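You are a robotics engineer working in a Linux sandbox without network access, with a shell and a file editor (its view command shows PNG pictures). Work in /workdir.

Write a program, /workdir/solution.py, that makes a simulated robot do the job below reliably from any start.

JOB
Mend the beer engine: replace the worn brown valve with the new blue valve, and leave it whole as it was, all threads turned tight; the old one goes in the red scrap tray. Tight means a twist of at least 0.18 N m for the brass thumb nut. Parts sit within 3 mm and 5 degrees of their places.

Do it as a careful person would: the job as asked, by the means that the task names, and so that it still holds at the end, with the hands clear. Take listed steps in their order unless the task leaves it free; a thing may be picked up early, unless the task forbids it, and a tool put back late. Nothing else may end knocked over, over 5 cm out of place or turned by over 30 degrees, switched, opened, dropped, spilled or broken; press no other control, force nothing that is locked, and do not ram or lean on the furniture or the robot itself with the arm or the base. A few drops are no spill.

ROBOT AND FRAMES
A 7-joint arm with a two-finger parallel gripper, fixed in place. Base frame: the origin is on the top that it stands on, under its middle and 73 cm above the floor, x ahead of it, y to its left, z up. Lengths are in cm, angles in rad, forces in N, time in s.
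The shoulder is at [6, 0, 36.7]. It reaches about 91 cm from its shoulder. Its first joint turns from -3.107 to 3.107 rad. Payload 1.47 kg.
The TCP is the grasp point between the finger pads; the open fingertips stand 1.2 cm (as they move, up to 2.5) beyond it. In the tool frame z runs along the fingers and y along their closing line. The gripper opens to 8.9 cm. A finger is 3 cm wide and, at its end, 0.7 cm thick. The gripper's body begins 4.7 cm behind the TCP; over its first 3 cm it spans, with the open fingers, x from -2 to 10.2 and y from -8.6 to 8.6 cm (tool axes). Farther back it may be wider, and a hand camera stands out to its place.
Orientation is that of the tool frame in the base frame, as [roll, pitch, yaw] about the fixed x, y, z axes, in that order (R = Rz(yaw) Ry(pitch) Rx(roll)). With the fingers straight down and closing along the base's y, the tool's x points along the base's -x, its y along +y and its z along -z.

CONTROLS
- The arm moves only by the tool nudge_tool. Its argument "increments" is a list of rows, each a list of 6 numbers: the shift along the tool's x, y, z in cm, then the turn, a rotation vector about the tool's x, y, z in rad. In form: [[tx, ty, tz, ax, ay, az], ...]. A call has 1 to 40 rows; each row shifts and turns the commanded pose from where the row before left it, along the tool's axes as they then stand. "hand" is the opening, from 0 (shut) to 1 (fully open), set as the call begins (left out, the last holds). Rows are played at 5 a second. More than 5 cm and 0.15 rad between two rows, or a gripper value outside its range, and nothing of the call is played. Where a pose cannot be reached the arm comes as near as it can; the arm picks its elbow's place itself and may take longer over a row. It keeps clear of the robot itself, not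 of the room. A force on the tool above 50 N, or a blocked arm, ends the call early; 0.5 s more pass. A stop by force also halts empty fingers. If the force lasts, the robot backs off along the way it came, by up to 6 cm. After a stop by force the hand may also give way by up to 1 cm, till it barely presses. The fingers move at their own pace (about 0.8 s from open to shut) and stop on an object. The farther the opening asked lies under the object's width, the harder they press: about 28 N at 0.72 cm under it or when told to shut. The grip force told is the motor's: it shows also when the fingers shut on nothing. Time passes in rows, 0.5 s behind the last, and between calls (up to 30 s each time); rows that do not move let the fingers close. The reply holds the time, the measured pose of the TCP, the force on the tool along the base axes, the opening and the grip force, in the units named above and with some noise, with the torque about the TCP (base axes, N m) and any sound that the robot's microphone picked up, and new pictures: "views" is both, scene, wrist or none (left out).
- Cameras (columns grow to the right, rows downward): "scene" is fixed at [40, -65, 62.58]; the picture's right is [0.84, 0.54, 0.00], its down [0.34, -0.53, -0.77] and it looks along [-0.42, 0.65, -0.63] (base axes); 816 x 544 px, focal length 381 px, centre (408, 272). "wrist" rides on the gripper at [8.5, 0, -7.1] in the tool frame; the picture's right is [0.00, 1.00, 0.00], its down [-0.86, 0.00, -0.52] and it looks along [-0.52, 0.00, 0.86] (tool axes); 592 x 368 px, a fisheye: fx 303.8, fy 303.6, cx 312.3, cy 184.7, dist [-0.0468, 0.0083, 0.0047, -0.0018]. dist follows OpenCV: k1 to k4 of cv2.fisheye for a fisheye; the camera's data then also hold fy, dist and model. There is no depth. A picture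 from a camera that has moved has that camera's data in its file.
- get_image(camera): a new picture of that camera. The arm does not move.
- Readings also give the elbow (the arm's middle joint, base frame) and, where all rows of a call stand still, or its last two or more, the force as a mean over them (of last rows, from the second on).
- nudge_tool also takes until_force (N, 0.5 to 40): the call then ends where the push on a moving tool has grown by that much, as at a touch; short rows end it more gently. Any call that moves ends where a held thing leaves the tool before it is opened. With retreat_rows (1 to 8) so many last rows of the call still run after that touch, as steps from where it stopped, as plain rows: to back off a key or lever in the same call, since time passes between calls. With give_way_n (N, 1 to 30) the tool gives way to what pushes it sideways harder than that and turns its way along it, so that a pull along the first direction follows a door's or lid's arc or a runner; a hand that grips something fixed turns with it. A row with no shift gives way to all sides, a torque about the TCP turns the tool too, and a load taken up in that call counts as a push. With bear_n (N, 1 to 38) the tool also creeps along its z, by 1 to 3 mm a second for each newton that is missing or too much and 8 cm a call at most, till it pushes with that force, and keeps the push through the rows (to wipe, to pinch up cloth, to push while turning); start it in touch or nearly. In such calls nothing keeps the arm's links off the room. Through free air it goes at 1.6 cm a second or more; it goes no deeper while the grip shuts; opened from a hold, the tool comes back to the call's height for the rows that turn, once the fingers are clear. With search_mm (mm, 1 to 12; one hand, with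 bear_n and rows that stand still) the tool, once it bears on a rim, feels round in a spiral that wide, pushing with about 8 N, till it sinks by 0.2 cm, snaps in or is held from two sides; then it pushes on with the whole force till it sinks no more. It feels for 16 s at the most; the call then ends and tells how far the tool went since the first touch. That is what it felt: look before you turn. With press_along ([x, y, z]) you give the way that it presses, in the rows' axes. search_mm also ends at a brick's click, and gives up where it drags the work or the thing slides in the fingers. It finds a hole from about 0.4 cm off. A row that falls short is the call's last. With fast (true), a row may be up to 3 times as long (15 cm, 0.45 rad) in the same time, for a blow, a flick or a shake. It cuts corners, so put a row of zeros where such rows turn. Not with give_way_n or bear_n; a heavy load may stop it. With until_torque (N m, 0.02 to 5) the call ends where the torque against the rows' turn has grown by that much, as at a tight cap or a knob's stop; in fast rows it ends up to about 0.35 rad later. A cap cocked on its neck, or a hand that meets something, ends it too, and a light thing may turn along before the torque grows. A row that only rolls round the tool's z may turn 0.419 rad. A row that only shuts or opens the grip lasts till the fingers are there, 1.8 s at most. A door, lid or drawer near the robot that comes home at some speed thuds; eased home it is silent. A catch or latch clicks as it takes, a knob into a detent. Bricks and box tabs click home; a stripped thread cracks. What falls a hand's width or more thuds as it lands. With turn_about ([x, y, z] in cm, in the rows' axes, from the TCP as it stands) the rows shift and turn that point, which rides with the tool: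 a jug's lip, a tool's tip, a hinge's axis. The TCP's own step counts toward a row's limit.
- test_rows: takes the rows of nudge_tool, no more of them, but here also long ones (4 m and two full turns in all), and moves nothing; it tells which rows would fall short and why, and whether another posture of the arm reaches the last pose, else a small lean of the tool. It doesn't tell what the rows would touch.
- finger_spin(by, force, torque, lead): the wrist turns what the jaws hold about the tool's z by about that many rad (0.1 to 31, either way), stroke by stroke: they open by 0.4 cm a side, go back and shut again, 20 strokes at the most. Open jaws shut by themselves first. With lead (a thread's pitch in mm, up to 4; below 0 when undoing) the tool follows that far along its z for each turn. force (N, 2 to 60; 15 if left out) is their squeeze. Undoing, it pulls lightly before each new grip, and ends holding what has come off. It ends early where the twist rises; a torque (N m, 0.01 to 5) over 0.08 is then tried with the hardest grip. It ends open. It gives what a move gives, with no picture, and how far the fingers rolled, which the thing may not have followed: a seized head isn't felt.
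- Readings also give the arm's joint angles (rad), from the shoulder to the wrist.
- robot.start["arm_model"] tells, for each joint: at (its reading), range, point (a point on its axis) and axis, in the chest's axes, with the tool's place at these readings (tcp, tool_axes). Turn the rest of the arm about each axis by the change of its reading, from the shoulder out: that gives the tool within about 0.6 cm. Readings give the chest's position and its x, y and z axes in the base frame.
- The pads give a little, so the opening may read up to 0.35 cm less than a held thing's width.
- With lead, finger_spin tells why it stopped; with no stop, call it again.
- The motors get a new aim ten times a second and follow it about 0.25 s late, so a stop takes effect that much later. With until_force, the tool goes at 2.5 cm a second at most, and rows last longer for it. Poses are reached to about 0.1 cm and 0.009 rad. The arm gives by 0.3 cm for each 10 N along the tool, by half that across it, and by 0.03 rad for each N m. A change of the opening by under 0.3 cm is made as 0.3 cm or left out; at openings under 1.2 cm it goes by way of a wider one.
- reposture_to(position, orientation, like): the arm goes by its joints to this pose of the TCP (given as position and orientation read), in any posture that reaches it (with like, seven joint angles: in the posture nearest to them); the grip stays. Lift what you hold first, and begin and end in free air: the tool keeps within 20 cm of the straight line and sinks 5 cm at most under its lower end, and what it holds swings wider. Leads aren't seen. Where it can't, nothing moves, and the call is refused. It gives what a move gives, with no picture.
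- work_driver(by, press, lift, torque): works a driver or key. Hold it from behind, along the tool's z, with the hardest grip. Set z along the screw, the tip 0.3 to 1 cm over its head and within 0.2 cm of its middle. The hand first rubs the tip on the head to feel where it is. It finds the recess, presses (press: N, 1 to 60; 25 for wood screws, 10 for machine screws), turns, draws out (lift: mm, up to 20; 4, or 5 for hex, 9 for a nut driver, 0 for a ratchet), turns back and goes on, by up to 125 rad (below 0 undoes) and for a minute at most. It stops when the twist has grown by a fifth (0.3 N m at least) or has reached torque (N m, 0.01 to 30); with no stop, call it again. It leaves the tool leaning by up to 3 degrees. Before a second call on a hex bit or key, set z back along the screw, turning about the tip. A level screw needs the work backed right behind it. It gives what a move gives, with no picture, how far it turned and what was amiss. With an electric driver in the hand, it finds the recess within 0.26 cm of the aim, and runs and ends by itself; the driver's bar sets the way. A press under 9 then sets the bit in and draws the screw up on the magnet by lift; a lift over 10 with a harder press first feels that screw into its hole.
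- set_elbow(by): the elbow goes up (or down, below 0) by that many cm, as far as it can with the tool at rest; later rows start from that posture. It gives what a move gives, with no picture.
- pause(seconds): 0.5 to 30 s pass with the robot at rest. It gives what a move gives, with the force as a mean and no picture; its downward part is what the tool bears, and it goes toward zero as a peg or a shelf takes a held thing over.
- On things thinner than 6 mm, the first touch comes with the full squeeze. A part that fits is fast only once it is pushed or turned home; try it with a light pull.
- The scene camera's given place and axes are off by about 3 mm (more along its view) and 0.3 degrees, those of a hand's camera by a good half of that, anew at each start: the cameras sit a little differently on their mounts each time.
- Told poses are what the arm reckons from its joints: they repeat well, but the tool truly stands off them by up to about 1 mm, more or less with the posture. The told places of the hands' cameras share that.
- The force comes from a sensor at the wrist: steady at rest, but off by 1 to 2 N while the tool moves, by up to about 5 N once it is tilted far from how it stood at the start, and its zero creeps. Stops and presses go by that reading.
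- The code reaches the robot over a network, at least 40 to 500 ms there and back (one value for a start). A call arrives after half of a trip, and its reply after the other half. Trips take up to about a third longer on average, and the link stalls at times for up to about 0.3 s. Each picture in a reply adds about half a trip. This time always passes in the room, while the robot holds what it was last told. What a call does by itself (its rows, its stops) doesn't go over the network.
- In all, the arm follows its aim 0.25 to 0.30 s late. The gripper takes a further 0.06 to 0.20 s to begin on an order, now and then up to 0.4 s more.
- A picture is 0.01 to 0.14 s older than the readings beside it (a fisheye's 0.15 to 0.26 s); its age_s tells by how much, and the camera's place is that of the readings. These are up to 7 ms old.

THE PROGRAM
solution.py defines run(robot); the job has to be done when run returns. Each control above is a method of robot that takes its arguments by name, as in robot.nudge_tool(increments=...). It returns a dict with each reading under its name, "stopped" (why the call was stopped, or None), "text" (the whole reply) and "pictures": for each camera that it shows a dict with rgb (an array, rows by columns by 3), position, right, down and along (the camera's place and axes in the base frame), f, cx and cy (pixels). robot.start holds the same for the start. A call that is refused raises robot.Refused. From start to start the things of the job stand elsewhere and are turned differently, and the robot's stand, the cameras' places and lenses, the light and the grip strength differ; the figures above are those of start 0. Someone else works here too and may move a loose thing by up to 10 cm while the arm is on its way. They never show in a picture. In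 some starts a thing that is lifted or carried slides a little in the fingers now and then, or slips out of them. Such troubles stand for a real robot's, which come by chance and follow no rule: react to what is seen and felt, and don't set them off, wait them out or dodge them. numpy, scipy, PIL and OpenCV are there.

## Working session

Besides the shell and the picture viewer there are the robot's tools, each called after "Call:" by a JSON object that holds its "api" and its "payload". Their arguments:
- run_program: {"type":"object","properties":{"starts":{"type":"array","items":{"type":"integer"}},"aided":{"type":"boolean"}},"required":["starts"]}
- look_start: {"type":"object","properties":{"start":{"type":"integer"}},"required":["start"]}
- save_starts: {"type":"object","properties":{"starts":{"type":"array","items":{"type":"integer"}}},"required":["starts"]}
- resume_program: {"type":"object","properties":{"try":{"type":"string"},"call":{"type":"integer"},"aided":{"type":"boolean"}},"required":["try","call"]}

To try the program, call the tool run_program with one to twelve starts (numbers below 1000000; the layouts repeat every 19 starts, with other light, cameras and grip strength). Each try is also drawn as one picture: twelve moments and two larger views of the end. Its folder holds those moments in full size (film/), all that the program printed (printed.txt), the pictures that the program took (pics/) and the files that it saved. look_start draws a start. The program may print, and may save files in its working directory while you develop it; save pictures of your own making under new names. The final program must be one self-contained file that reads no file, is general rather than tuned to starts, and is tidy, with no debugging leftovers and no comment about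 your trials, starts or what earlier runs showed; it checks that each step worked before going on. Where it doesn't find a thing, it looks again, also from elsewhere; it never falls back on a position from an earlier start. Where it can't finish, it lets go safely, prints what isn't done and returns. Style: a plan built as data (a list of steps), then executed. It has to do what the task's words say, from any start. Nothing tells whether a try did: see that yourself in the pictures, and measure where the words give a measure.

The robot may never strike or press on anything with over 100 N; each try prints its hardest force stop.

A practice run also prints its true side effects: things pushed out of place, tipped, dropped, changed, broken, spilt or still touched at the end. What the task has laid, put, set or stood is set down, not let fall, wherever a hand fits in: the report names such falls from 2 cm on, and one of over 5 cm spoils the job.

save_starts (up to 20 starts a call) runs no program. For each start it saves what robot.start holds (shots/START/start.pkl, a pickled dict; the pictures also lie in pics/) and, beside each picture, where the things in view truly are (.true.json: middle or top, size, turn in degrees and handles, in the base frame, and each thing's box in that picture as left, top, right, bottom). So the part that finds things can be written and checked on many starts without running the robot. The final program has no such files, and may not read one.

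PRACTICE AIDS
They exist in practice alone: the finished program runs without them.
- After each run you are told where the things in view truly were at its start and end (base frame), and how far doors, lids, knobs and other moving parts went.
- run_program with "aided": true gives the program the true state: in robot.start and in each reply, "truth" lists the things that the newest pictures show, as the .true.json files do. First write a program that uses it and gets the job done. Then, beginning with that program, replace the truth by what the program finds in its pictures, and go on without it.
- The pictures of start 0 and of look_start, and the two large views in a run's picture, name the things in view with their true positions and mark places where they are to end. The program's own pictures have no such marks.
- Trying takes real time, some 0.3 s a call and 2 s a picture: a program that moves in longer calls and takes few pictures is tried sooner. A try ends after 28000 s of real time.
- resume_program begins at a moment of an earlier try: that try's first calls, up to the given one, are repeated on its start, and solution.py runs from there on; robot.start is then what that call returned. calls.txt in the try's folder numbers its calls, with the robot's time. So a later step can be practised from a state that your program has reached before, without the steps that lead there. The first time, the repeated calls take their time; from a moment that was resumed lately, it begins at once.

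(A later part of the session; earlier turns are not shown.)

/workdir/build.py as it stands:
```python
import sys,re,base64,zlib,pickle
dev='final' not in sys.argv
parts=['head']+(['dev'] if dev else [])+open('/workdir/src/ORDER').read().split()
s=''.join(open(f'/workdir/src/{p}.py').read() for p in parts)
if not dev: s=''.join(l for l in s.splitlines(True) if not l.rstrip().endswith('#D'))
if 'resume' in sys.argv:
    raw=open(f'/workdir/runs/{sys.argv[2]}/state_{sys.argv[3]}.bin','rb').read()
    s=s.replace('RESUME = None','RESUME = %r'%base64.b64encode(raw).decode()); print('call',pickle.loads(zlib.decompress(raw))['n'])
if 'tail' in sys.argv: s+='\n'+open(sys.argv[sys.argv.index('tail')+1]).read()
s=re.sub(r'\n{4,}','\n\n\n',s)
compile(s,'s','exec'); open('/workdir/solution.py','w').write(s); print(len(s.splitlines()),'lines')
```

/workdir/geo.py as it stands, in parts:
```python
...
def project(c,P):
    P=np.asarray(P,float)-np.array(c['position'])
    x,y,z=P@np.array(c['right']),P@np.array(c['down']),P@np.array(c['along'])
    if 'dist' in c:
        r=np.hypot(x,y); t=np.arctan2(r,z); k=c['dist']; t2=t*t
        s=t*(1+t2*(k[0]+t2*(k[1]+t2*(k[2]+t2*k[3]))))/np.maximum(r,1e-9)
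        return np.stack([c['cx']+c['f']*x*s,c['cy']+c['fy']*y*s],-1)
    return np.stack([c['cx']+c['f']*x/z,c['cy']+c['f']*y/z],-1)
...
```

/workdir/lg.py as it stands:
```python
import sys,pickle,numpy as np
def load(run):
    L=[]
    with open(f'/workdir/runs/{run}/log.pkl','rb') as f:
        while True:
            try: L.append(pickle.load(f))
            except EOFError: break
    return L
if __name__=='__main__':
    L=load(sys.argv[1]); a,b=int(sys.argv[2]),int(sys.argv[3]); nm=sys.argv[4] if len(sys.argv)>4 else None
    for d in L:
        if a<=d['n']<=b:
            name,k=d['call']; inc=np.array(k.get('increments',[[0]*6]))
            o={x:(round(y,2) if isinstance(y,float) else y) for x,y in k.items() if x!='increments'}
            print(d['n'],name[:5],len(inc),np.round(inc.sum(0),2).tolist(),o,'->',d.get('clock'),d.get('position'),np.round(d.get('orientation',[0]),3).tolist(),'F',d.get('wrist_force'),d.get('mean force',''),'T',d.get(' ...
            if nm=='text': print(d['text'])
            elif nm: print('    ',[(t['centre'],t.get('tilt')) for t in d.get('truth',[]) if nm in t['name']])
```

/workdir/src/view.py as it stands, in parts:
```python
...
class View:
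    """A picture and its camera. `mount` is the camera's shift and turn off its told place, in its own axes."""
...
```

View /workdir/runs/033_start38/film.png

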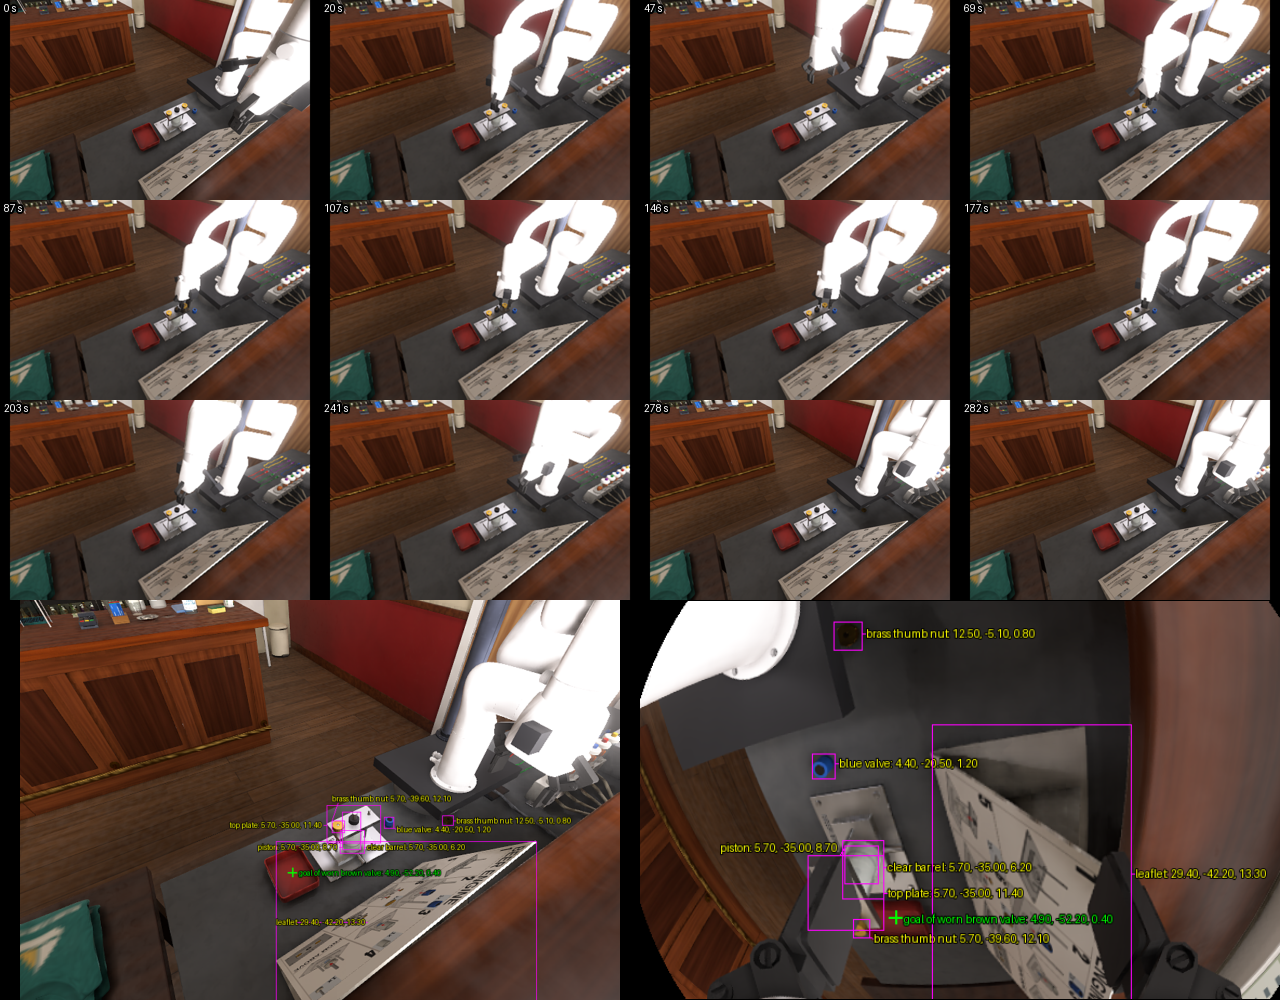

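```bash
cd /workdir && python3 lg.py 033_start38 82 88 nut | cut -c1-330; python3 - <<'E'
import sys; sys.path.insert(0,'/workdir')
from lg import load
import numpy as np
for d in load('033_start38'):
    if d['n'] in (84,85): print(np.round(np.array(d['call'][1]['increments']),2)); print(d['text'])
E
```

```text
82 get_i 1 [0, 0, 0, 0, 0, 0] {'camera': 'wrist'} -> None None [0] F None  T None w None None 
     [([5.7, -30.4, 13.3], 0), ([5.7, -39.6, 12.1], 0)]
83 nudge 2 [0.0, 0.0, -0.76, 0.0, 0.0, 0.0] {'until_force': 10} -> 178.8 [5.73, -30.34, 15.95] [3.14, 0.004, 0.721] F [-0.2, -0.2, -0.1]  T [0.04, -0.03, 0.01] w 2.75 17.6 
     [([5.7, -30.4, 14.1], 0), ([5.7, -39.6, 12.1], 0)]
84 nudge 2 [0.0, 0.0, -1.96, 0.0, 0.0, 0.0] {} -> 186.8 [5.7, -30.28, 17.93] [3.14, 0.004, 0.721] F [-0.1, 0.0, -0.3]  T [0.0, -0.02, 0.0] w 2.75 18.2 
     [([5.7, -30.3, 16.0], 0), ([5.7, -39.6, 12.1], 0)]
85 nudge 40 [1.32, 24.71, 10.46, 0.0, 0.0, 1.23] {} -> 190.0 [13.71, -35.59, 10.66] [-3.138, 0.004, -0.508] F [-0.5, 0.0, 0.4]  T [0.01, -0.06, 0.01] w 2.4 0.0 stopped in row 11: the held thing left the tool; the command
     [([12.4, -12.0, 1.4], 90), ([5.7, -39.6, 12.1], 0)]
86 nudge 3 [0.0, 0.0, 0.0, 0.0, 0.0, 0.0] {} -> 191.5 [13.71, -35.58, 10.66] [-3.14, 0.002, -0.506] F [-0.3, -0.1, 0.4] [-0.22, -0.1, 0.34] T [0.02, -0.03, 0.01] w 2.4 0.1 
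     [([12.5, -5.1, 0.8], 0), ([5.7, -39.6, 12.1], 0)]
87 get_i 1 [0, 0, 0, 0, 0, 0] {'camera': 'wrist'} -> None None [0] F None  T None w None None 
     [([12.5, -5.1, 0.8], 0), ([5.7, -39.6, 12.1], 0)]
88 get_i 1 [0, 0, 0, 0, 0, 0] {'camera': 'scene'} -> None None [0] F None  T None w None None 
     [([12.5, -5.1, 0.8], 0), ([5.7, -39.6, 12.1], 0)]
[[ 0.    0.   -0.98  0.    0.    0.  ]
 [ 0.    0.   -0.98  0.    0.    0.  ]]
clock: 186.8
position: [5.7, -30.28, 17.93]
orientation: [3.14, 0.004, 0.721]
wrist_force: [-0.1, 0.0, -0.3]
ft_torque: [0.0, -0.02, 0.0]
width: 2.75
grasp_force: 18.2
joint angles: [-1.292, -0.302, -0.318, 2.82, -0.164, 0.613, -2.182]
elbow: [3.31, 3.3, 66.19]
joints allow a turn about the tool's z of: [6.109, -1.571]
chest position: [0.02, -0.01, 36.7]
chest axes: [[1.0, 0.0, 0.0], [0.0, 1.0, 0.0], [0.0, 0.0, 1.0]]
[[ 0.17  0.86 -1.14  0.    0.    0.12]
 [ 0.31  0.84 -0.    0.    0.    0.12]
 [ 0.43  0.78 -0.    0.    0.    0.12]
 [ 0.56  0.72  1.6   0.    0.    0.12]
 [ 0.66  0.63  0.2   0.    0.    0.12]
 [ 0.76  0.53  1.2   0.    0.    0.12]
 [ 0.85  0.41 -0.    0.    0.    0.12]
 [ 0.9   0.28 -0.    0.    0.    0.12]
 [ 0.95  0.14  2.    0.    0.    0.12]
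 [ 0.97 -0.    1.74  0.    0.    0.12]
 [ 0.5   0.78  2.    0.    0.    0.  ]
 [ 0.5   0.79  0.23  0.    0.    0.  ]
 [ 0.49  0.79  0.    0.    0.    0.  ]
 [ 0.49  0.79  2.    0.    0.    0.  ]
 [ 0.48  0.8   1.83  0.    0.    0.  ]
 [ 0.47  0.8  -0.    0.    0.    0.  ]
 [ 0.47  0.81 -0.    0.    0.    0.  ]
 [ 0.47  0.81 -0.    0.    0.    0.  ]
 [ 0.45  0.81 -0.    0.    0.    0.  ]
 [ 0.45  0.82 -0.06  0.    0.    0.  ]
 [ 0.45  0.82  0.    0.    0.    0.  ]
 [ 0.44  0.83 -1.14  0.    0.    0.  ]
 [ 0.43  0.83 -0.    0.    0.    0.  ]
 [ 0.43  0.84 -0.    0.    0.    0.  ]
 [ 0.42  0.84 -0.    0.    0.    0.  ]
 [-0.74  0.59 -0.    0.    0.    0.  ]
 [-0.75  0.58 -0.    0.    0.    0.  ]
 [-0.77  0.57 -0.    0.    0.   -0.  ]
 [-0.77  0.55 -0.    0.    0.    0.  ]
 [-0.78  0.54 -0.    0.    0.    0.  ]
 [-0.8   0.52 -0.    0.    0.    0.  ]
 [-0.8   0.51 -0.    0.    0.   -0.  ]
 [-0.82  0.49 -0.    0.    0.   -0.  ]
 [-0.82  0.48 -0.    0.    0.    0.  ]
 [-0.83  0.46 -0.    0.    0.    0.  ]
 [-0.85  0.45 -0.    0.    0.    0.  ]
 [-0.85  0.43 -0.    0.    0.   -0.  ]
 [-0.85  0.41 -0.    0.    0.    0.  ]
 [-0.87  0.4  -0.    0.    0.    0.  ]
 [-0.88  0.38 -0.    0.    0.    0.  ]]
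clock: 190.0
position: [13.71, -35.59, 10.66]
orientation: [-3.138, 0.004, -0.508]
wrist_force: [-0.5, 0.0, 0.4]
ft_torque: [0.01, -0.06, 0.01]
width: 2.4
grasp_force: 0.0
joint angles: [-1.239, 0.157, -0.11, 2.63, 0.049, 0.358, -0.885]
elbow: [8.6, -9.39, 64.8]
joints allow a turn about the tool's z of: [4.712, -2.269]
chest position: [0.02, -0.01, 36.7]
chest axes: [[1.0, 0.0, 0.0], [0.0, 1.0, 0.0], [0.0, 0.0, 1.0]]
heard: thud
stopped in row 11: the held thing left the tool; the commanded pose is now the measured one
```

```bash
cd /workdir && for s in 47 49; do echo -- $s; awk '/== 11/{p=1} /== 12/{p=0} p' runs/033_start$s/log.txt | grep -E 'enter|seat|hold|TROUBLE' | cut -c1-175; done; for s in 39 40 41 42 43 44 45 46 48; do echo -n "$s: "; for n in 'new valve' barrel piston 'top plate' 'far nut' 'near nut'; do echo -n "$(grep -c "enter $n" runs/033_start$s/log.txt) "; done; echo; done
```

```text
-- 47
450 778s hold piston [0.07 -0.00 9.99] -0.00 seen [0.08 -0.05 9.87] w 1.19 H[0.14 -0.02 9.99]t0
463 799s enter piston [0.00 0.00] [0.08 -0.004] [20.81 28.84 9.85 0.79 -0.008 -0.004] [0.10 0.00 0.00] True T(0.09 0.06 z10.0 t0 y46.0)
470 808s enter piston [0.08 0.00] [0.08 -0.010] [20.85 28.86 10.03 0.78 0.001 0.001] [0.20 0.30 0.10] True T(0.05 0.04 z10.2 t0 y45.0)
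478 817s enter piston [0.04 0.07] [0.07 0.15] [20.88 28.98 10.00 0.78 0.005 -0.005] [0.10 0.40 0.10] True T(0.02 0.02 z10.2 t1 y45.0)
486 827s enter piston [-0.04 0.07] [-0.08 0.03] [20.72 28.87 9.89 0.78 0.001 0.001] [0.10 0.40 0.00] True T(0.08 0.13 z10.0 t0 y45.0)
494 837s enter piston [-0.08 0.000] [-0.06 0.05] [20.71 28.87 9.89 0.78 0.000 0.002] [0.40 0.40 -0.10] True T(0.09 0.03 z10.0 t0 y45.0)
502 847s enter piston [-0.04 -0.07] [-0.05 -0.04] [20.74 28.80 9.87 0.78 0.005 -0.002] [0.00 0.40 0.00] True T(0.06 0.00 z9.9 t1 y45.0)
510 857s enter piston [0.04 -0.07] [0.05 -0.12] [20.84 28.72 9.88 0.79 -0.004 -0.007] [0.30 0.30 0.00] True T(0.06 0.08 z9.9 t1 y45.0)
518 866s enter piston [0.16 0.00] [0.15 -0.04] [20.96 28.82 10.09 0.78 -0.003 -0.006] [0.30 0.30 0.40] True T(0.04 0.08 z10.1 t1 y45.0)
526 876s enter piston [0.14 0.08] [0.11 0.12] [20.89 28.90 10.07 0.78 -0.001 0.003] [0.10 0.10 0.10] True T(0.11 0.10 z10.2 t0 y45.0)
534 885s enter piston [0.08 0.14] [-0.04 0.16] [20.74 28.93 10.05 0.79 0.000 0.005] [0.00 0.10 0.10] True T(0.16 0.07 z10.2 t0 y45.0)
542 895s enter piston [0.000 0.16] [0.03 0.11] [20.81 28.97 10.09 0.78 0.004 -0.002] [0.00 0.00 0.00] True T(0.09 0.03 z10.1 t1 y45.0)
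550 904s enter piston [-0.08 0.14] [-0.14 0.25] [20.65 29.01 10.08 0.79 -0.001 0.006] [-0.10 0.20 0.10] True T(0.15 0.09 z10.2 t0 y45.0)
558 914s enter piston [-0.14 0.08] [-0.08 0.05] [20.68 28.89 10.07 0.78 -0.005 -0.005] [0.20 0.10 0.20] True T(0.12 0.11 z10.1 t1 y45.0)
566 924s enter piston [-0.16 0.000] [-0.08 -0.013] [20.66 28.84 9.86 0.78 0.003 -0.000] [0.10 0.20 0.10] True T(0.14 0.06 z9.9 t1 y45.0)
574 938s enter piston [-0.14 -0.08] [-0.21 -0.12] [20.57 28.72 7.52 0.79 -0.002 0.007] [0.00 0.30 -1.60] False T(0.13 0.08 z7.6 t0 y45.0)
576 943s seat [20.51 28.73 2.81 0.79 -0.004 0.006] [0.00 0.10 0.20] T(0.09 0.07 z2.9 t0 y45.0)
581 948s seated piston [-0.15 -0.011 2.90 0.00 0.00 0.00] 0.69 T(0.08 0.02 z2.9 t0 y45.0)
-- 49
509 855s hold piston [-0.02 0.00 10.01] -0.00 seen [-0.02 0.04 9.97] w 1.22 H[0.04 0.006 10.01]t0
523 875s enter piston [0.00 0.00] [0.02 0.07] [20.74 21.78 9.96 0.79 0.002 -0.005] [-0.30 -0.90 0.20] True T(0.06 0.02 z10.0 t1 y45.0)
531 884s enter piston [0.08 0.00] [0.09 0.07] [20.79 21.74 9.98 0.78 0.002 -0.001] [-0.40 -0.50 0.30] True T(0.11 0.06 z10.0 t0 y45.0)
539 893s enter piston [0.04 0.07] [0.08 0.14] [20.75 21.84 9.97 0.79 0.004 -0.003] [-0.40 -1.40 0.20] True T(0.05 0.06 z10.0 t0 y45.0)
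547 902s enter piston [-0.04 0.07] [-0.10 0.18] [20.62 21.88 10.03 0.79 0.007 0.002] [-0.50 -1.00 0.10] True T(0.08 0.02 z10.0 t0 y45.0)
555 914s enter piston [-0.08 0.000] [-0.12 0.003] [20.63 21.75 8.43 0.79 0.001 -0.003] [-0.40 -1.30 0.50] True T(0.07 0.05 z8.4 t0 y45.0)
563 923s enter piston [-0.04 -0.07] [-0.09 0.02] [20.65 21.75 8.40 0.79 0.007 0.002] [-0.10 -0.90 0.70] True T(0.05 0.05 z8.3 t1 y45.0)
571 932s enter piston [0.04 -0.07] [0.003 -0.03] [20.82 21.74 8.42 0.79 0.007 0.001] [-0.20 -0.60 0.60] True T(0.08 0.06 z8.4 t1 y45.0)
579 941s enter piston [0.16 0.00] [0.13 0.016] [20.84 21.74 8.41 0.78 0.002 -0.005] [-0.20 -0.70 0.60] True T(0.06 0.06 z8.3 t1 y45.0)
587 950s enter piston [0.14 0.08] [0.14 0.06] [20.87 21.77 8.42 0.78 0.000 -0.003] [-0.20 -1.00 0.40] True T(0.03 0.13 z8.4 t1 y45.0)
595 959s enter piston [0.08 0.14] [0.13 0.10] [20.87 21.89 8.43 0.79 0.002 -0.001] [-0.70 -0.60 0.50] True T(0.13 0.11 z8.4 t1 y45.0)
603 968s enter piston [0.000 0.16] [0.004 0.06] [20.77 21.83 8.42 0.78 0.000 -0.003] [-0.50 -0.90 0.70] True T(0.03 0.07 z8.4 t1 y45.0)
611 978s enter piston [-0.08 0.14] [-0.006 0.03] [20.67 21.67 7.62 0.79 -0.007 0.002] [-0.40 -0.40 -0.90] False T(0.13 0.13 z7.6 t0 y45.0)
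613 983s seat [20.66 21.71 2.94 0.79 -0.006 0.004] [-0.20 -1.10 0.20] T(0.14 0.09 z2.9 t0 y45.0)
618 988s seated piston [0.001 0.06 2.90 0.00 0.00 0.00] 0.74 T(0.07 0.04 z2.9 t0 y45.0)
39: 1 1 5 2 1 1 
40: 1 1 4 2 1 1 
41: 1 1 1 4 1 1 
42: 1 1 2 2 1 1 
43: 1 1 4 6 1 1 
44: 1 1 1 2 1 1 
45: 1 1 4 2 1 1 
46: 1 1 3 2 1 1 
48: 1 1 2 2 1 1 
```

```bash
cd /workdir && awk '/== 13/{p=1} p' runs/033_start49/log.txt | grep -v tight\  | cut -c1-150; awk '/== 15/{p=1} /== 17/{p=0} p' runs/033_start49/log.txt | grep ' tight ' | awk '{printf "%s(%s,%s,%s) ", $4,$5,$6,$(NF)}' | cut -c1-5200
```

```text
666 1061s == 13 run_on far nut
666 1061s grip far nut 1.23 0.05 0.00
675 1077s see far nut [47.00 36.95 0.00 0.78 0.00 0.00] 0.93 moved [0.001 -0.04] T(0.00 0.05 z0.0 t0 y119.0)
680 1082s see far nut [46.94 36.92 0.00 0.78 0.00 0.00] 0.92 moved [-0.05 -0.02] T(0.06 0.08 z0.0 t0 y119.0)
687 1090s hold far nut [-0.03 0.00 2.67] -0.00 seen [-0.13 0.007 2.77] w 2.72 H[0.011 0.012 2.67]t0
687 1090s carry 34 [2.00 3.66 4.80 4.80 4.80 4.80 2.00 5.43 8.83 13.40 14.80 14.80]
694 1106s track far nut slid [0.02 -0.003 -0.04] 0.91 H[0.05 0.003 2.66]t0
703 1118s enter far nut [0.00 0.00] [-0.013 0.04] [23.98 25.03 12.29 -3.03 -0.001 -0.002] [0.80 -0.60 -0.50] True T(-0.08 -0.03 z12.3 t0 y-100.0)
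704 1119s rests [23.99 25.04 12.33 -3.03 -0.000 -0.002] [0.00 -0.80 -0.40] T(-0.09 -0.04 z12.3 t0 y-99.0)
705 1123s on 0 True [0.30 -0.70 -0.40] 0.01 [23.93 24.99 14.91] T(-0.05 -0.07 z12.2 t0 y-3.0)
711 1135s on 1 True [-0.20 -0.60 0.60] 0.04 [24.01 24.92 14.54] T(0.05 0.03 z11.9 t0 y95.0)
719 1150s on 2 True [0.60 0.10 0.30] 0.04 [23.96 24.98 14.45] T(0.05 0.03 z11.9 t0 y-168.0)
720 1152s tug True 0.00 [-0.20 -0.30 0.20]
726 1164s on 3 True [-0.70 -0.30 0.40] 0.02 [23.98 24.94 14.38] T(0.05 0.03 z11.8 t0 y-72.0)
731 1176s on 4 True [-0.10 -0.80 0.40] 0.04 [23.97 24.97 14.34] T(0.05 0.03 z11.7 t0 y25.0)
736 1188s on 5 True [0.20 -0.80 0.30] 0.03 [23.98 24.93 14.24] T(0.05 0.03 z11.6 t0 y121.0)
745 1204s on 6 True [3.10 -1.50 0.20] 0.03 [24.01 24.92 14.22] T(0.05 0.03 z11.6 t0 y-143.0)
751 1217s on 7 True [-0.90 -0.20 1.20] 0.00 [23.97 24.92 14.10] T(0.05 0.03 z11.5 t0 y-47.0)
753 1219s == 14 run_on near nut
753 1219s grip near nut 0.00 0.21 0.00
760 1234s see near nut [36.51 19.68 0.00 0.78 0.00 0.00] 0.92 moved [0.07 0.006] T(-0.01 0.02 z0.0 t0 y144.0)
768 1243s see near nut [36.51 19.70 0.00 0.78 0.00 0.00] 0.87 moved [-0.001 0.012] T(-0.01 0.00 z0.0 t0 y144.0)
772 1247s hold near nut [0.013 -0.00 2.69] -0.00 seen [-0.10 -0.001 2.79] w 2.75 H[0.09 -0.03 2.69]t0
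772 1247s carry 51 [2.00 2.00 2.60 2.00 2.00 2.00 2.00 2.00 2.43 6.06 4.43 5.40 11.40 13.40 16.40 16.40 16.40]
779 1267s track near nut slid [0.02 -0.008 -0.013] 0.92 H[0.11 -0.04 2.63]t0
788 1279s enter near nut [0.00 0.00] [0.017 0.03] [17.47 18.48 12.15 -2.97 0.008 -0.001] [0.80 -0.90 -0.60] False T(-0.07 0.02 z12.1 t1 y-70.0)
789 1280s rests [17.47 18.48 12.15 -2.97 0.008 -0.001] [0.50 -1.10 -0.40] T(-0.07 0.02 z12.2 t1 y-70.0)
790 1285s on 0 True [-0.10 -0.20 -3.80] -0.01 [17.44 18.46 14.63] T(0.05 0.03 z12.0 t0 y29.0)
799 1301s on 1 True [-0.10 -0.90 0.80] -0.01 [17.46 18.47 14.59] T(0.05 0.03 z11.9 t0 y124.0)
804 1312s on 2 True [0.30 0.20 0.10] 0.01 [17.48 18.45 14.44] T(0.05 0.03 z11.8 t0 y-140.0)
805 1314s tug True 0.00 [-0.50 -0.90 0.60]
811 1326s on 3 True [-0.20 -0.60 0.10] 0.00 [17.48 18.44 14.39] T(0.05 0.03 z11.7 t0 y-43.0)
820 1342s on 4 True [0.30 0.60 0.20] 0.02 [17.46 18.49 14.30] T(0.05 0.03 z11.7 t0 y55.0)
825 1355s on 5 True [-0.10 0.20 0.40] 0.05 [17.46 18.46 14.26] T(0.05 0.03 z11.6 t0 y151.0)
834 1372s on 6 True [-0.20 -0.20 0.60] 0.03 [17.47 18.48 14.11] T(0.05 0.03 z11.5 t0 y-113.0)
839 1383s on 7 True [0.20 -0.90 0.50] 0.04 [17.48 18.45 14.07] T(0.05 0.03 z11.4 t0 y-16.0)
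841 1385s == 15 tighten near nut
847 1393s see near nut [17.43 18.40 11.40 0.00 0.00 0.00] 0.83 moved [-0.02 -0.06] T(0.07 0.10 z11.4 t0 y-16.0)
851 1398s see near nut [17.40 18.38 11.40 0.00 0.00 0.00] 0.87 moved [-0.03 -0.02] T(0.10 0.12 z11.4 t0 y-16.0)
966 1540s firm near nut 0.29 90
966 1540s == 16 tighten far nut
976 1551s see far nut [23.94 24.90 11.40 0.00 0.00 0.00] 0.85 moved [-0.006 -0.07] T(0.06 0.10 z11.5 t0 y-46.0)
980 1555s see far nut [23.85 24.85 11.40 0.00 0.00 0.00] 0.81 moved [-0.09 -0.05] T(0.15 0.15 z11.5 t0 y-46.0)
1116 1712s firm far nut 0.28 120
1116 1712s == 17 tighten near nut
1123 1721s see near nut [17.48 18.42 11.40 0.00 0.00 0.00] 0.83 moved [0.05 0.012] T(0.02 0.08 z11.4 t0 y82.0)
1127 1726s see near nut [17.44 18.42 11.40 0.00 0.00 0.00] 0.85 moved [-0.04 -0.001] T(0.06 0.08 z11.4 t0 y82.0)
1160 1766s firm near nut 0.34 21
1160 1766s == 18 withdraw
0.07(-0.18,2.72,y152.0)) 0.08(-0.21,2.72,y150.0)) 0.09(-0.25,2.72,y148.0)) 0.10(-0.29,2.72,y146.0)) 0.11(-0.33,2.72,y144.0)) 0.13(-0.37,2.72,y142.0)) 0.12(-0.41,2.72,y140.0)) 0.13(-0.45,2.72,y138.0)) 0.13(-0.49,2.69,y136.0)) 0.16(-0.53,2.69,y134.0)) 0.15(-0.57,2.69,y132.0)) 0.17(-0.61,2.69,y130.0)) 0.12(-0.65,2.69,y128.0)) 0.17(-0.69,2.69,y126.0)) 0.18(-0.73,2.72,y124.0)) 0.18(-0.77,2.72,y122.0)) 0.21(-0.81,2.72,y120.0)) 0.19(-0.85,2.72,y118.0)) 0.20(-0.89,2.72,y117.0)) 0.14(-0.93,2.72,y115.0)) 0.20(-0.97,2.72,y113.0)) 0.21(-1.01,2.72,y111.0)) 0.21(-1.05,2.72,y109.0)) 0.24(-1.08,2.72,y107.0)) 0.23(-1.13,2.72,y105.0)) 0.19(-1.17,2.75,y104.0)) 0.19(-1.21,2.75,y103.0)) 0.21(-1.25,2.75,y102.0)) 0.24(-1.29,2.75,y101.0)) 0.09(-3.01,2.82,y101.0)) 0.11(-3.05,2.75,y101.0)) 0.12(-3.09,2.75,y101.0)) 0.05(-3.13,2.75,y101.0)) 0.10(3.12,2.72,y101.0)) 0.18(3.08,2.72,y100.0)) 0.21(3.04,2.69,y99.0)) 0.23(3.00,2.72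,y98.0)) 0.26(2.96,2.72,y97.0)) 0.28(2.92,2.72,y96.0)) 0.21(2.88,2.75,y95.0)) 0.20(2.84,2.75,y94.0)) 0.18(2.80,2.75,y94.0)) 0.13(2.75,2.75,y93.0)) 0.12(2.72,2.82,y93.0)) 0.07(2.68,2.82,y93.0)) 0.08(2.63,2.82,y92.0)) 0.01(2.60,2.75,y92.0)) -0.01(2.56,2.75,y92.0)) -0.02(2.51,2.75,y92.0)) -0.07(2.48,2.72,y92.0)) 0.01(2.44,2.72,y92.0)) 0.06(2.40,2.69,y92.0)) 0.16(2.36,2.72,y92.0)) 0.20(2.33,2.72,y91.0)) 0.24(2.28,2.72,y90.0)) 0.19(2.24,2.75,y90.0)) 0.16(2.20,2.75,y89.0)) 0.17(2.16,2.75,y89.0)) 0.14(2.12,2.82,y89.0)) 0.10(2.08,2.82,y88.0)) 0.06(2.04,2.82,y88.0)) 0.05(2.00,2.75,y88.0)) 0.00(1.95,2.75,y88.0)) -0.02(1.91,2.75,y88.0)) -0.07(1.87,2.72,y88.0)) 0.02(1.83,2.72,y88.0)) 0.16(1.80,2.69,y88.0)) 0.31(1.76,2.72,y87.0)) 0.30(1.73,2.72,y87.0)) 0.28(1.69,2.72,y86.0)) 0.22(1.65,2.75,y85.0)) 0.29(1.60,2.75,y85.0)) 0.31(1.56,2.75,y84.0)) 0.24(1.52,2.82,y84.0)) 0.15(1.48,2.82,y84.0)) 0.18(1.44,2.82,y84.0)) 0.20(1.40,2.82,y83.0)) 0.17(1.36,2.75,y83.0)) 0.14(1.32,2.75,y83.0)) 0.08(1.28,2.75,y83.0)) 0.14(1.24,2.72,y83.0)) 0.16(1.20,2.69,y83.0)) 0.27(1.16,2.72,y83.0)) 0.17(1.12,2.72,y82.0)) 0.46(1.09,2.72,y82.0)) 0.07(-3.11,2.72,y-46.0)) 0.08(3.13,2.72,y-48.0)) 0.07(3.10,2.72,y-50.0)) 0.07(3.05,2.72,y-52.0)) 0.07(3.02,2.72,y-54.0)) 0.05(2.97,2.72,y-57.0)) 0.08(2.94,2.72,y-59.0)) 0.07(2.90,2.72,y-61.0)) 0.08(2.85,2.72,y-64.0)) 0.07(2.81,2.72,y-66.0)) 0.08(2.78,2.72,y-68.0)) 0.11(2.73,2.72,y-70.0)) 0.11(2.69,2.72,y-72.0)) 0.11(2.66,2.72,y-74.0)) 0.11(2.61,2.72,y-77.0)) 0.11(2.58,2.72,y-79.0)) 0.11(2.54,2.72,y-81.0)) 0.13(2.50,2.72,y-83.0)) 0.10(2.46,2.72,y-85.0)) 0.11(2.42,2.72,y-87.0)) 0.10(2.38,2.69,y-89.0)) 0.10(2.34,2.69,y-92.0)) 0.11(2.30,2.69,y-94.0)) 0.11(2.26,2.69,y-96.0)) 0.12(2.22,2.69,y-99.0)) 0.13(2.17,2.69,y-101.0)) 0.12(2.14,2.69,y-103.0)) 0.12(2.10,2.69,y-105.0)) 0.12(2.06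,2.69,y-108.0)) 0.13(2.02,2.69,y-110.0)) 0.12(1.98,2.69,y-112.0)) 0.12(1.94,2.69,y-115.0)) 0.12(1.90,2.69,y-117.0)) 0.12(1.85,2.69,y-119.0)) 0.13(1.82,2.69,y-121.0)) 0.12(1.78,2.69,y-123.0)) 0.12(1.74,2.69,y-126.0)) 0.12(1.70,2.69,y-128.0)) 0.12(1.66,2.69,y-130.0)) 0.13(1.62,2.69,y-133.0)) 0.13(1.58,2.69,y-135.0)) 0.15(1.54,2.69,y-137.0)) 0.14(1.50,2.69,y-140.0)) 0.13(1.46,2.69,y-142.0)) 0.14(1.42,2.69,y-144.0)) 0.15(1.38,2.69,y-146.0)) 0.14(1.34,2.69,y-148.0)) 0.15(1.30,2.69,y-151.0)) 0.16(1.26,2.69,y-153.0)) 0.15(1.22,2.69,y-155.0)) 0.14(1.18,2.69,y-158.0)) 0.14(1.14,2.69,y-160.0)) 0.14(1.10,2.69,y-162.0)) 0.16(1.06,2.69,y-164.0)) 0.14(1.02,2.69,y-166.0)) 0.14(0.98,2.69,y-168.0)) 0.15(0.94,2.69,y-171.0)) 0.17(0.90,2.69,y-173.0)) 0.18(0.86,2.69,y-175.0)) 0.16(0.82,2.69,y-177.0)) 0.17(0.78,2.69,y-179.0)) 0.16(0.74,2.72,y179.0)) 0.16(0.70,2.72,y177.0)) 0.16(0.66,2.72,y175.0)) 0.18(0.62,2.72,y173.0)) 0.17(0.58,2.72,y170.0)) 0.12(0.54,2.72,y168.0)) 0.16(0.50,2.72,y166.0)) 0.20(0.46,2.72,y164.0)) 0.21(0.42,2.72,y162.0)) 0.18(0.38,2.72,y160.0)) 0.19(0.34,2.72,y158.0)) 0.23(0.30,2.72,y155.0)) 0.22(0.26,2.72,y153.0)) 0.23(0.22,2.72,y151.0)) 0.19(0.18,2.72,y149.0)) 0.20(0.14,2.72,y147.0)) 0.21(0.10,2.72,y144.0)) 0.21(0.06,2.72,y142.0)) 0.20(0.02,2.72,y140.0)) 0.23(-0.02,2.72,y138.0)) 0.21(-0.06,2.72,y136.0)) 0.22(-0.10,2.72,y133.0)) 0.24(-0.14,2.72,y131.0)) 0.27(-0.18,2.72,y129.0)) 0.26(-0.22,2.72,y127.0)) 0.27(-0.26,2.72,y125.0)) 0.22(-0.30,2.75,y123.0)) 0.23(-0.34,2.75,y123.0)) 0.22(-0.37,2.75,y122.0)) 0.22(-0.41,2.75,y121.0)) 0.20(-0.45,2.75,y120.0)) 0.18(-0.50,2.82,y120.0)) 0.15(-0.54,2.82,y119.0)) 0.16(-0.58,2.82,y119.0)) 0.11(-0.62,2.75,y119.0)) 0.14(-0.66,2.75,y119.0)) 0.09(-0.70,2.75,y119.0)) 0.12(-0.74,2.72,y119.0)) 0.15(-0.78,2.72,y118.0)) 0.21(-0.82,2.69,y118.0)) 0.20(-0.86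,2.72,y117.0)) 0.28(-0.90,2.72,y116.0)) 0.33(-0.94,2.72,y114.0)) 0.25(-0.97,2.72,y113.0)) 0.27(-1.01,2.72,y111.0)) 0.28(-1.05,2.72,y109.0)) 0.27(-1.09,2.72,y106.0)) 0.28(-1.13,2.72,y105.0)) 0.29(-1.18,2.75,y104.0)) 0.22(-1.21,2.75,y103.0)) 0.24(-1.26,2.75,y103.0)) 0.25(-1.30,2.82,y102.0)) 0.19(-1.34,2.82,y102.0)) 0.21(-1.38,2.82,y101.0)) 
```

```bash
cd /workdir && ls shots | head -5; ls shots/0 shots/0/pics; cat > t21.py <<'E'
import pickle,numpy as np,cv2,importlib,solution as S
tiles=[]
for s in (0,1,2,3,4,7,10,12,5):
    st=pickle.load(open(f'shots/{s}/start.pkl','rb')); v=S.View(st['pictures']['scene'])
    im=np.clip((st['pictures']['scene']['rgb']/255.)**0.55*255,0,255).astype(np.uint8)
    c=v.project(np.array([2,2,5.]));K=3
    M=np.array([[K,0,300-K*c[0]],[0,K,220-K*c[1]]]); t=cv2.warpAffine(im,M,(600,440),flags=cv2.INTER_CUBIC)
    x0,x1,y0,y1,z=S.STAND
    for zz,col in ((z,(255,0,0)),(0,(0,255,0))):
        for p in ((x0,y0),(x1,y0),(x1,y1),(x0,y1)):
            q=v.project(np.array([*p,zz])); q=M@np.r_[q,1]; cv2.circle(t,tuple(int(a) for a in q),3,col,-1)
    cv2.putText(t,str(s),(5,20),0,0.7,(255,255,0),2); tiles.append(t)
im=np.vstack([np.hstack(tiles[i:i+3]) for i in (0,3,6)]); cv2.imwrite('tmp/stand.png',im[...,::-1])
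E
python3 t21.py
```

```text
0
1
10
11
12
shots/0:
pics
start.pkl

shots/0/pics:
000_scene.json
000_scene.png
000_scene.true.json
000_wrist.json
000_wrist.png
000_wrist.true.json
```

View /workdir/tmp/stand.png

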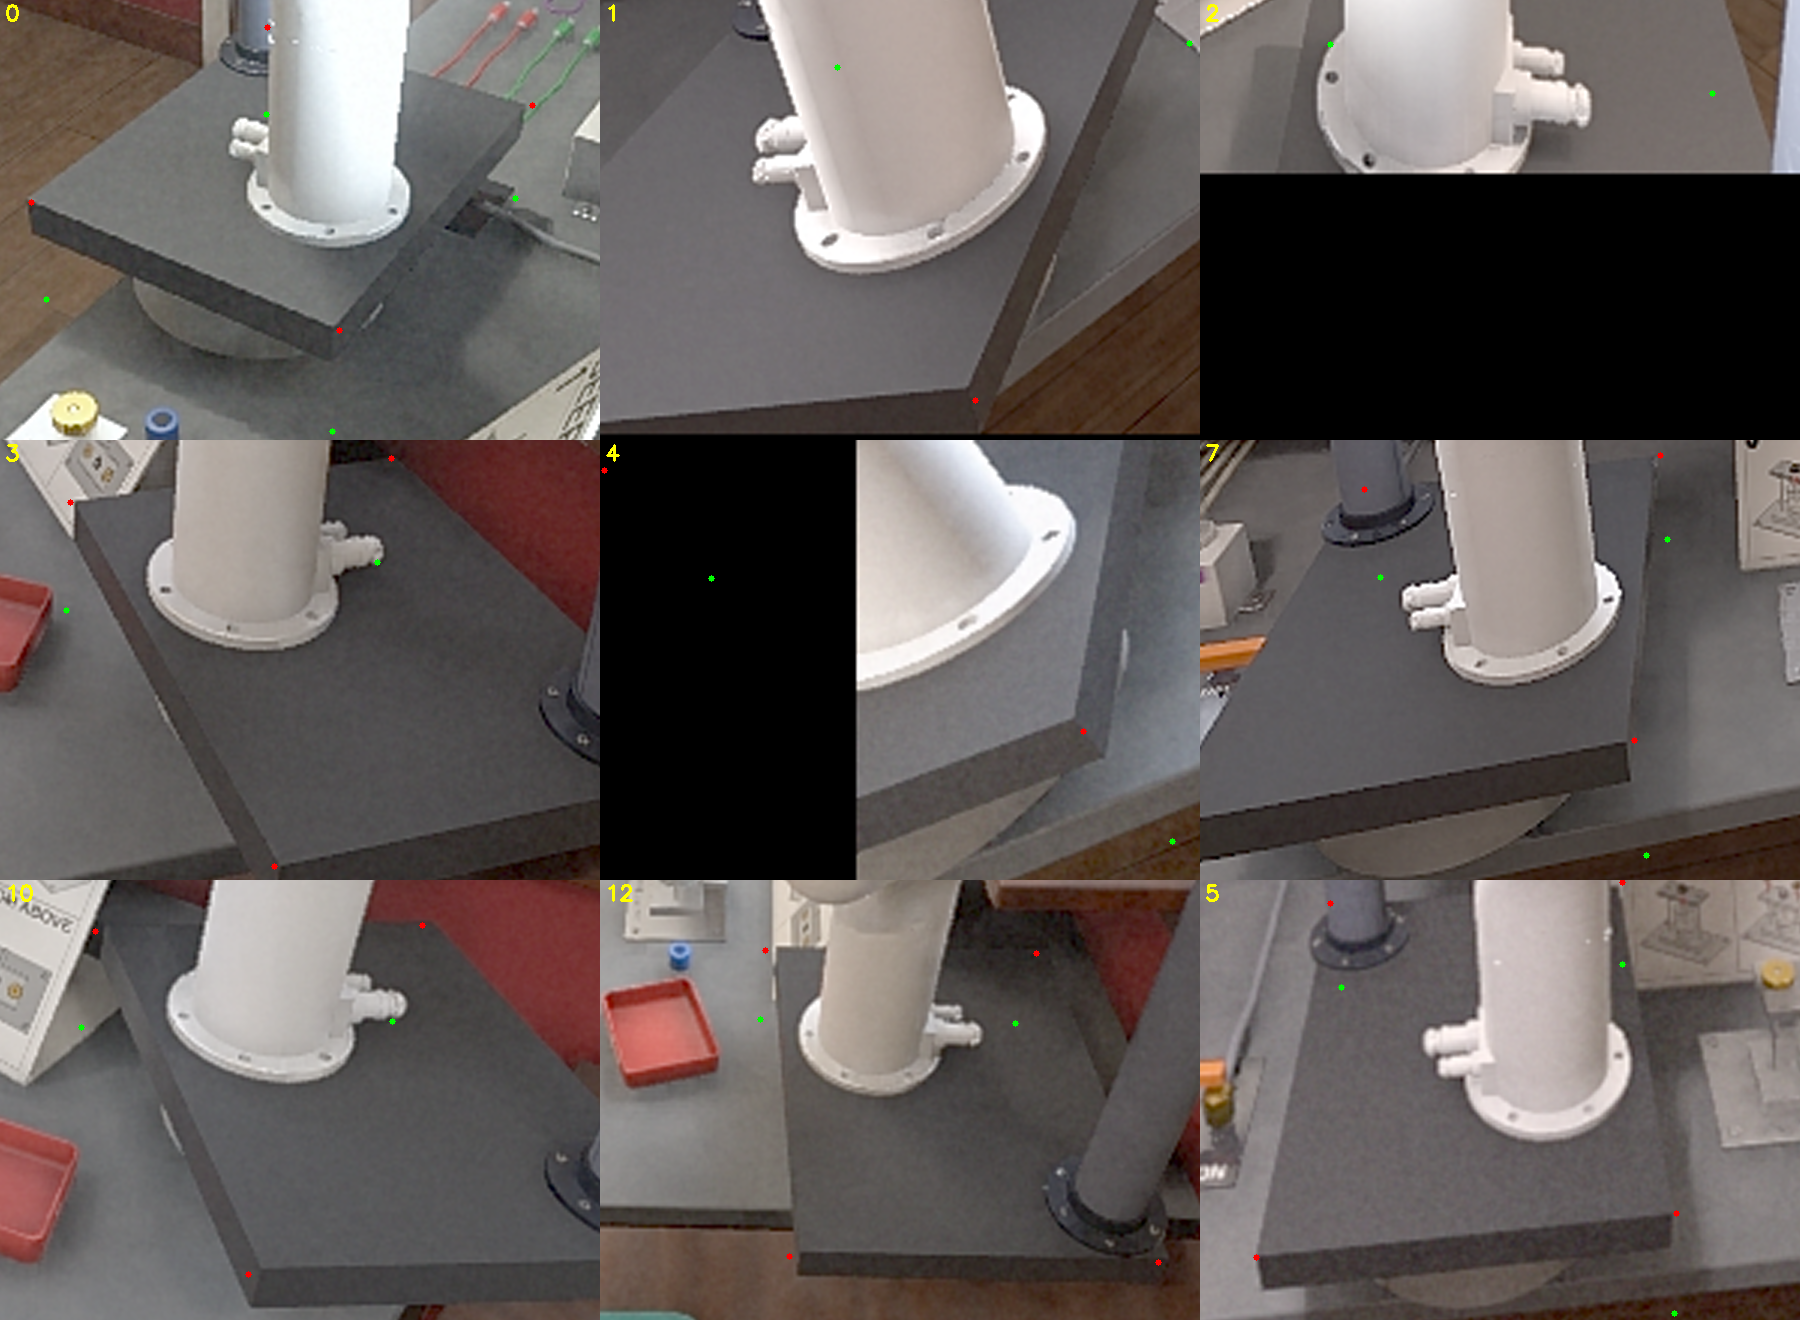

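```bash
cd /workdir && cp solution.py tmp/sol_033.py && python3 build.py final && awk 'length>120{print FILENAME":"NR": "length": "$0}' solution.py | cut -c1-170; cat > lint.py <<'E'
import ast,re,sys,builtins
src=open('/workdir/solution.py').read(); tree=ast.parse(src)
names=[n.id for n in ast.walk(tree) if isinstance(n,ast.Name) and isinstance(n.ctx,ast.Load)]+[n.attr for n in ast.walk(tree) if isinstance(n,ast.Attribute)]+re.findall(r'"(\w+)"',src)
top=set()
for n in tree.body:
    if isinstance(n,(ast.FunctionDef,ast.ClassDef)): top.add(n.name)
    elif isinstance(n,ast.Assign): top|={t.id for t in n.targets if isinstance(t,ast.Name)}
    elif isinstance(n,(ast.Import,ast.ImportFrom)): top|={(a.asname or a.name) for a in n.names}
print('unused top',[t for t in top if t not in names and t!='run'])
for f in ast.walk(tree):
    if isinstance(f,ast.FunctionDef):
        if f.name not in names and not f.name.startswith('__') and f.name!='run': print('unused def',f.name)
        st={n.id for n in ast.walk(f) if isinstance(n,ast.Name) and isinstance(n.ctx,ast.Store)}|{a.arg for g in ast.walk(f) if isinstance(g,(ast.FunctionDef,ast.Lambda)) for a in g.args.args+g.args.kwonlyargs+[x for x in (g.args.vararg,g.args.kwarg) if x]}
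        ld={n.id for n in ast.walk(f) if isinstance(n,ast.Name) and isinstance(n.ctx,ast.Load)}
        if st-ld-{'_','self'}: print('unused in',f.name,st-ld-{'_','self'})
        if st&top: print('shadow in',f.name,st&top)
        inner={g.name for g in ast.walk(f) if isinstance(g,ast.FunctionDef)}
        und=ld-st-top-set(dir(builtins))-inner-{h.name for h in ast.walk(f) if isinstance(h,ast.ExceptHandler)}
        if und and f in [x for c in tree.body for x in ([c]+(c.body if isinstance(c,ast.ClassDef) else []))]: print('undefined in',f.name,und)
E
python3 lint.py
```

```text
1877 lines
solution.py:295: 124:     inside = [(np.hypot(x, y) < radius - depth) & (z > low + depth) & (z < high - depth) for radius, low, high in kind.body]
solution.py:297: 144:         inside.append((points < np.subtract(kind.slab, depth)).all(-1) & (points > [depth - kind.slab[0], depth - kind.slab[1], depth]).all(-1))
solution.py:374: 127:     return 0.6 * score + 0.5 * patch_likeness(view, kind, pose, shifts, grain) if kind.clear and not kind.more_rings else score
solution.py:392: 121:     effect = [((view.project(placed(points, pose + 1e-3 * np.eye(6)[i])) - pixels) * normals).sum(1) * 1e3 for i in free]
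solution.py:401: 123:         found, strength, effect = map(np.concatenate, zip(*(edge_misses(view, kind, pose, reach, free) for view in views)))
solution.py:415: 123:     scores = np.concatenate([likeness(view, kind, pose, some) for some in np.array_split(shifts, len(shifts) // 4000 + 1)])
solution.py:464: 125:         scores = np.concatenate([agreed(pose, some - centre, 2) for some in np.array_split(places, len(places) // 3000 + 1)])
solution.py:489: 125:         pixels = [(view.project(at_height(x[6 + 2 * which:], x[10])) - pixel) / noise for view, noise, which, pixel in marks]
solution.py:542: 123:                                   for area in (bare, ndimage.binary_fill_holes(ndimage.binary_closing(top, iterations=4))))
solution.py:890: 121:     along = min(kind.grip - PAD_MIDDLE, kind.height - 0.6) if next_tip else max(kind.grip - PAD_MIDDLE, least(next_lean))
solution.py:906: 122:         yield from ((np.array([x, 0, z / 2]), np.array([0, side, 0]), 2 * y, 0.9) for x in (-3, 0, 3) for side in (1, -1))
solution.py:922: 124:             if axes[2, 2] > -0.75 or place[2] - hang(axes, blocks) < own[:, 2].min() + 0.1 or not within_reach(place, axes):
solution.py:1143: 122:         clashes = within(kind, (self.obstacles() - pose[:3]) @ axes_of(pose), 0.5).any() and not self.at_home(thing, pose)
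solution.py:1229: 123:                 if gap > room and cost < best[0] and (abs(lean) < 0.35 or self.arm.can_reach(place + 8 * UP, place, axes)):
solution.py:1257: 127:         for _, place, axes, kind in sorted(any_grips(thing.kind, thing.pose, self.obstacles(thing)), key=lambda grip: grip[0]):
solution.py:1258: 123:             if any(np.linalg.norm(place - other) < 1.5 and np.abs(axes - others).max() < 0.2 for other, others in shunned):
solution.py:1278: 123:         hands = [self.hand_at(kind, pose_at(self.frame, kind.home), self.engine_yaw(kind)) for kind in (BARREL, OLD_VALVE)]
solution.py:1366: 124:             cost, yaw, lean = self.best_grip(OLD_VALVE, pose, points, yaws, [a for a in LEANS if abs(a) < 0.35], 0.4, limit)
solution.py:1386: 124:             if not (arm.line(at_height(place, arm.aim[2]), axes) and self.sink(place[2]) and arm.settle(place, axes, 0.05)):
solution.py:1426: 122:         self.hold = Hold(thing, kind, (thing.pose[:3] - arm.place) @ arm.axes, arm.axes.T @ axes_of(thing.pose), arm.lean)
unused top []
shadow in edge_normals {'run'}
shadow in inside {'within'}
shadow in _leaflet_points {'middle'}
shadow in settle {'within'}
shadow in carry {'attitudes'}
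unused in find_engine {'yaw'}
```

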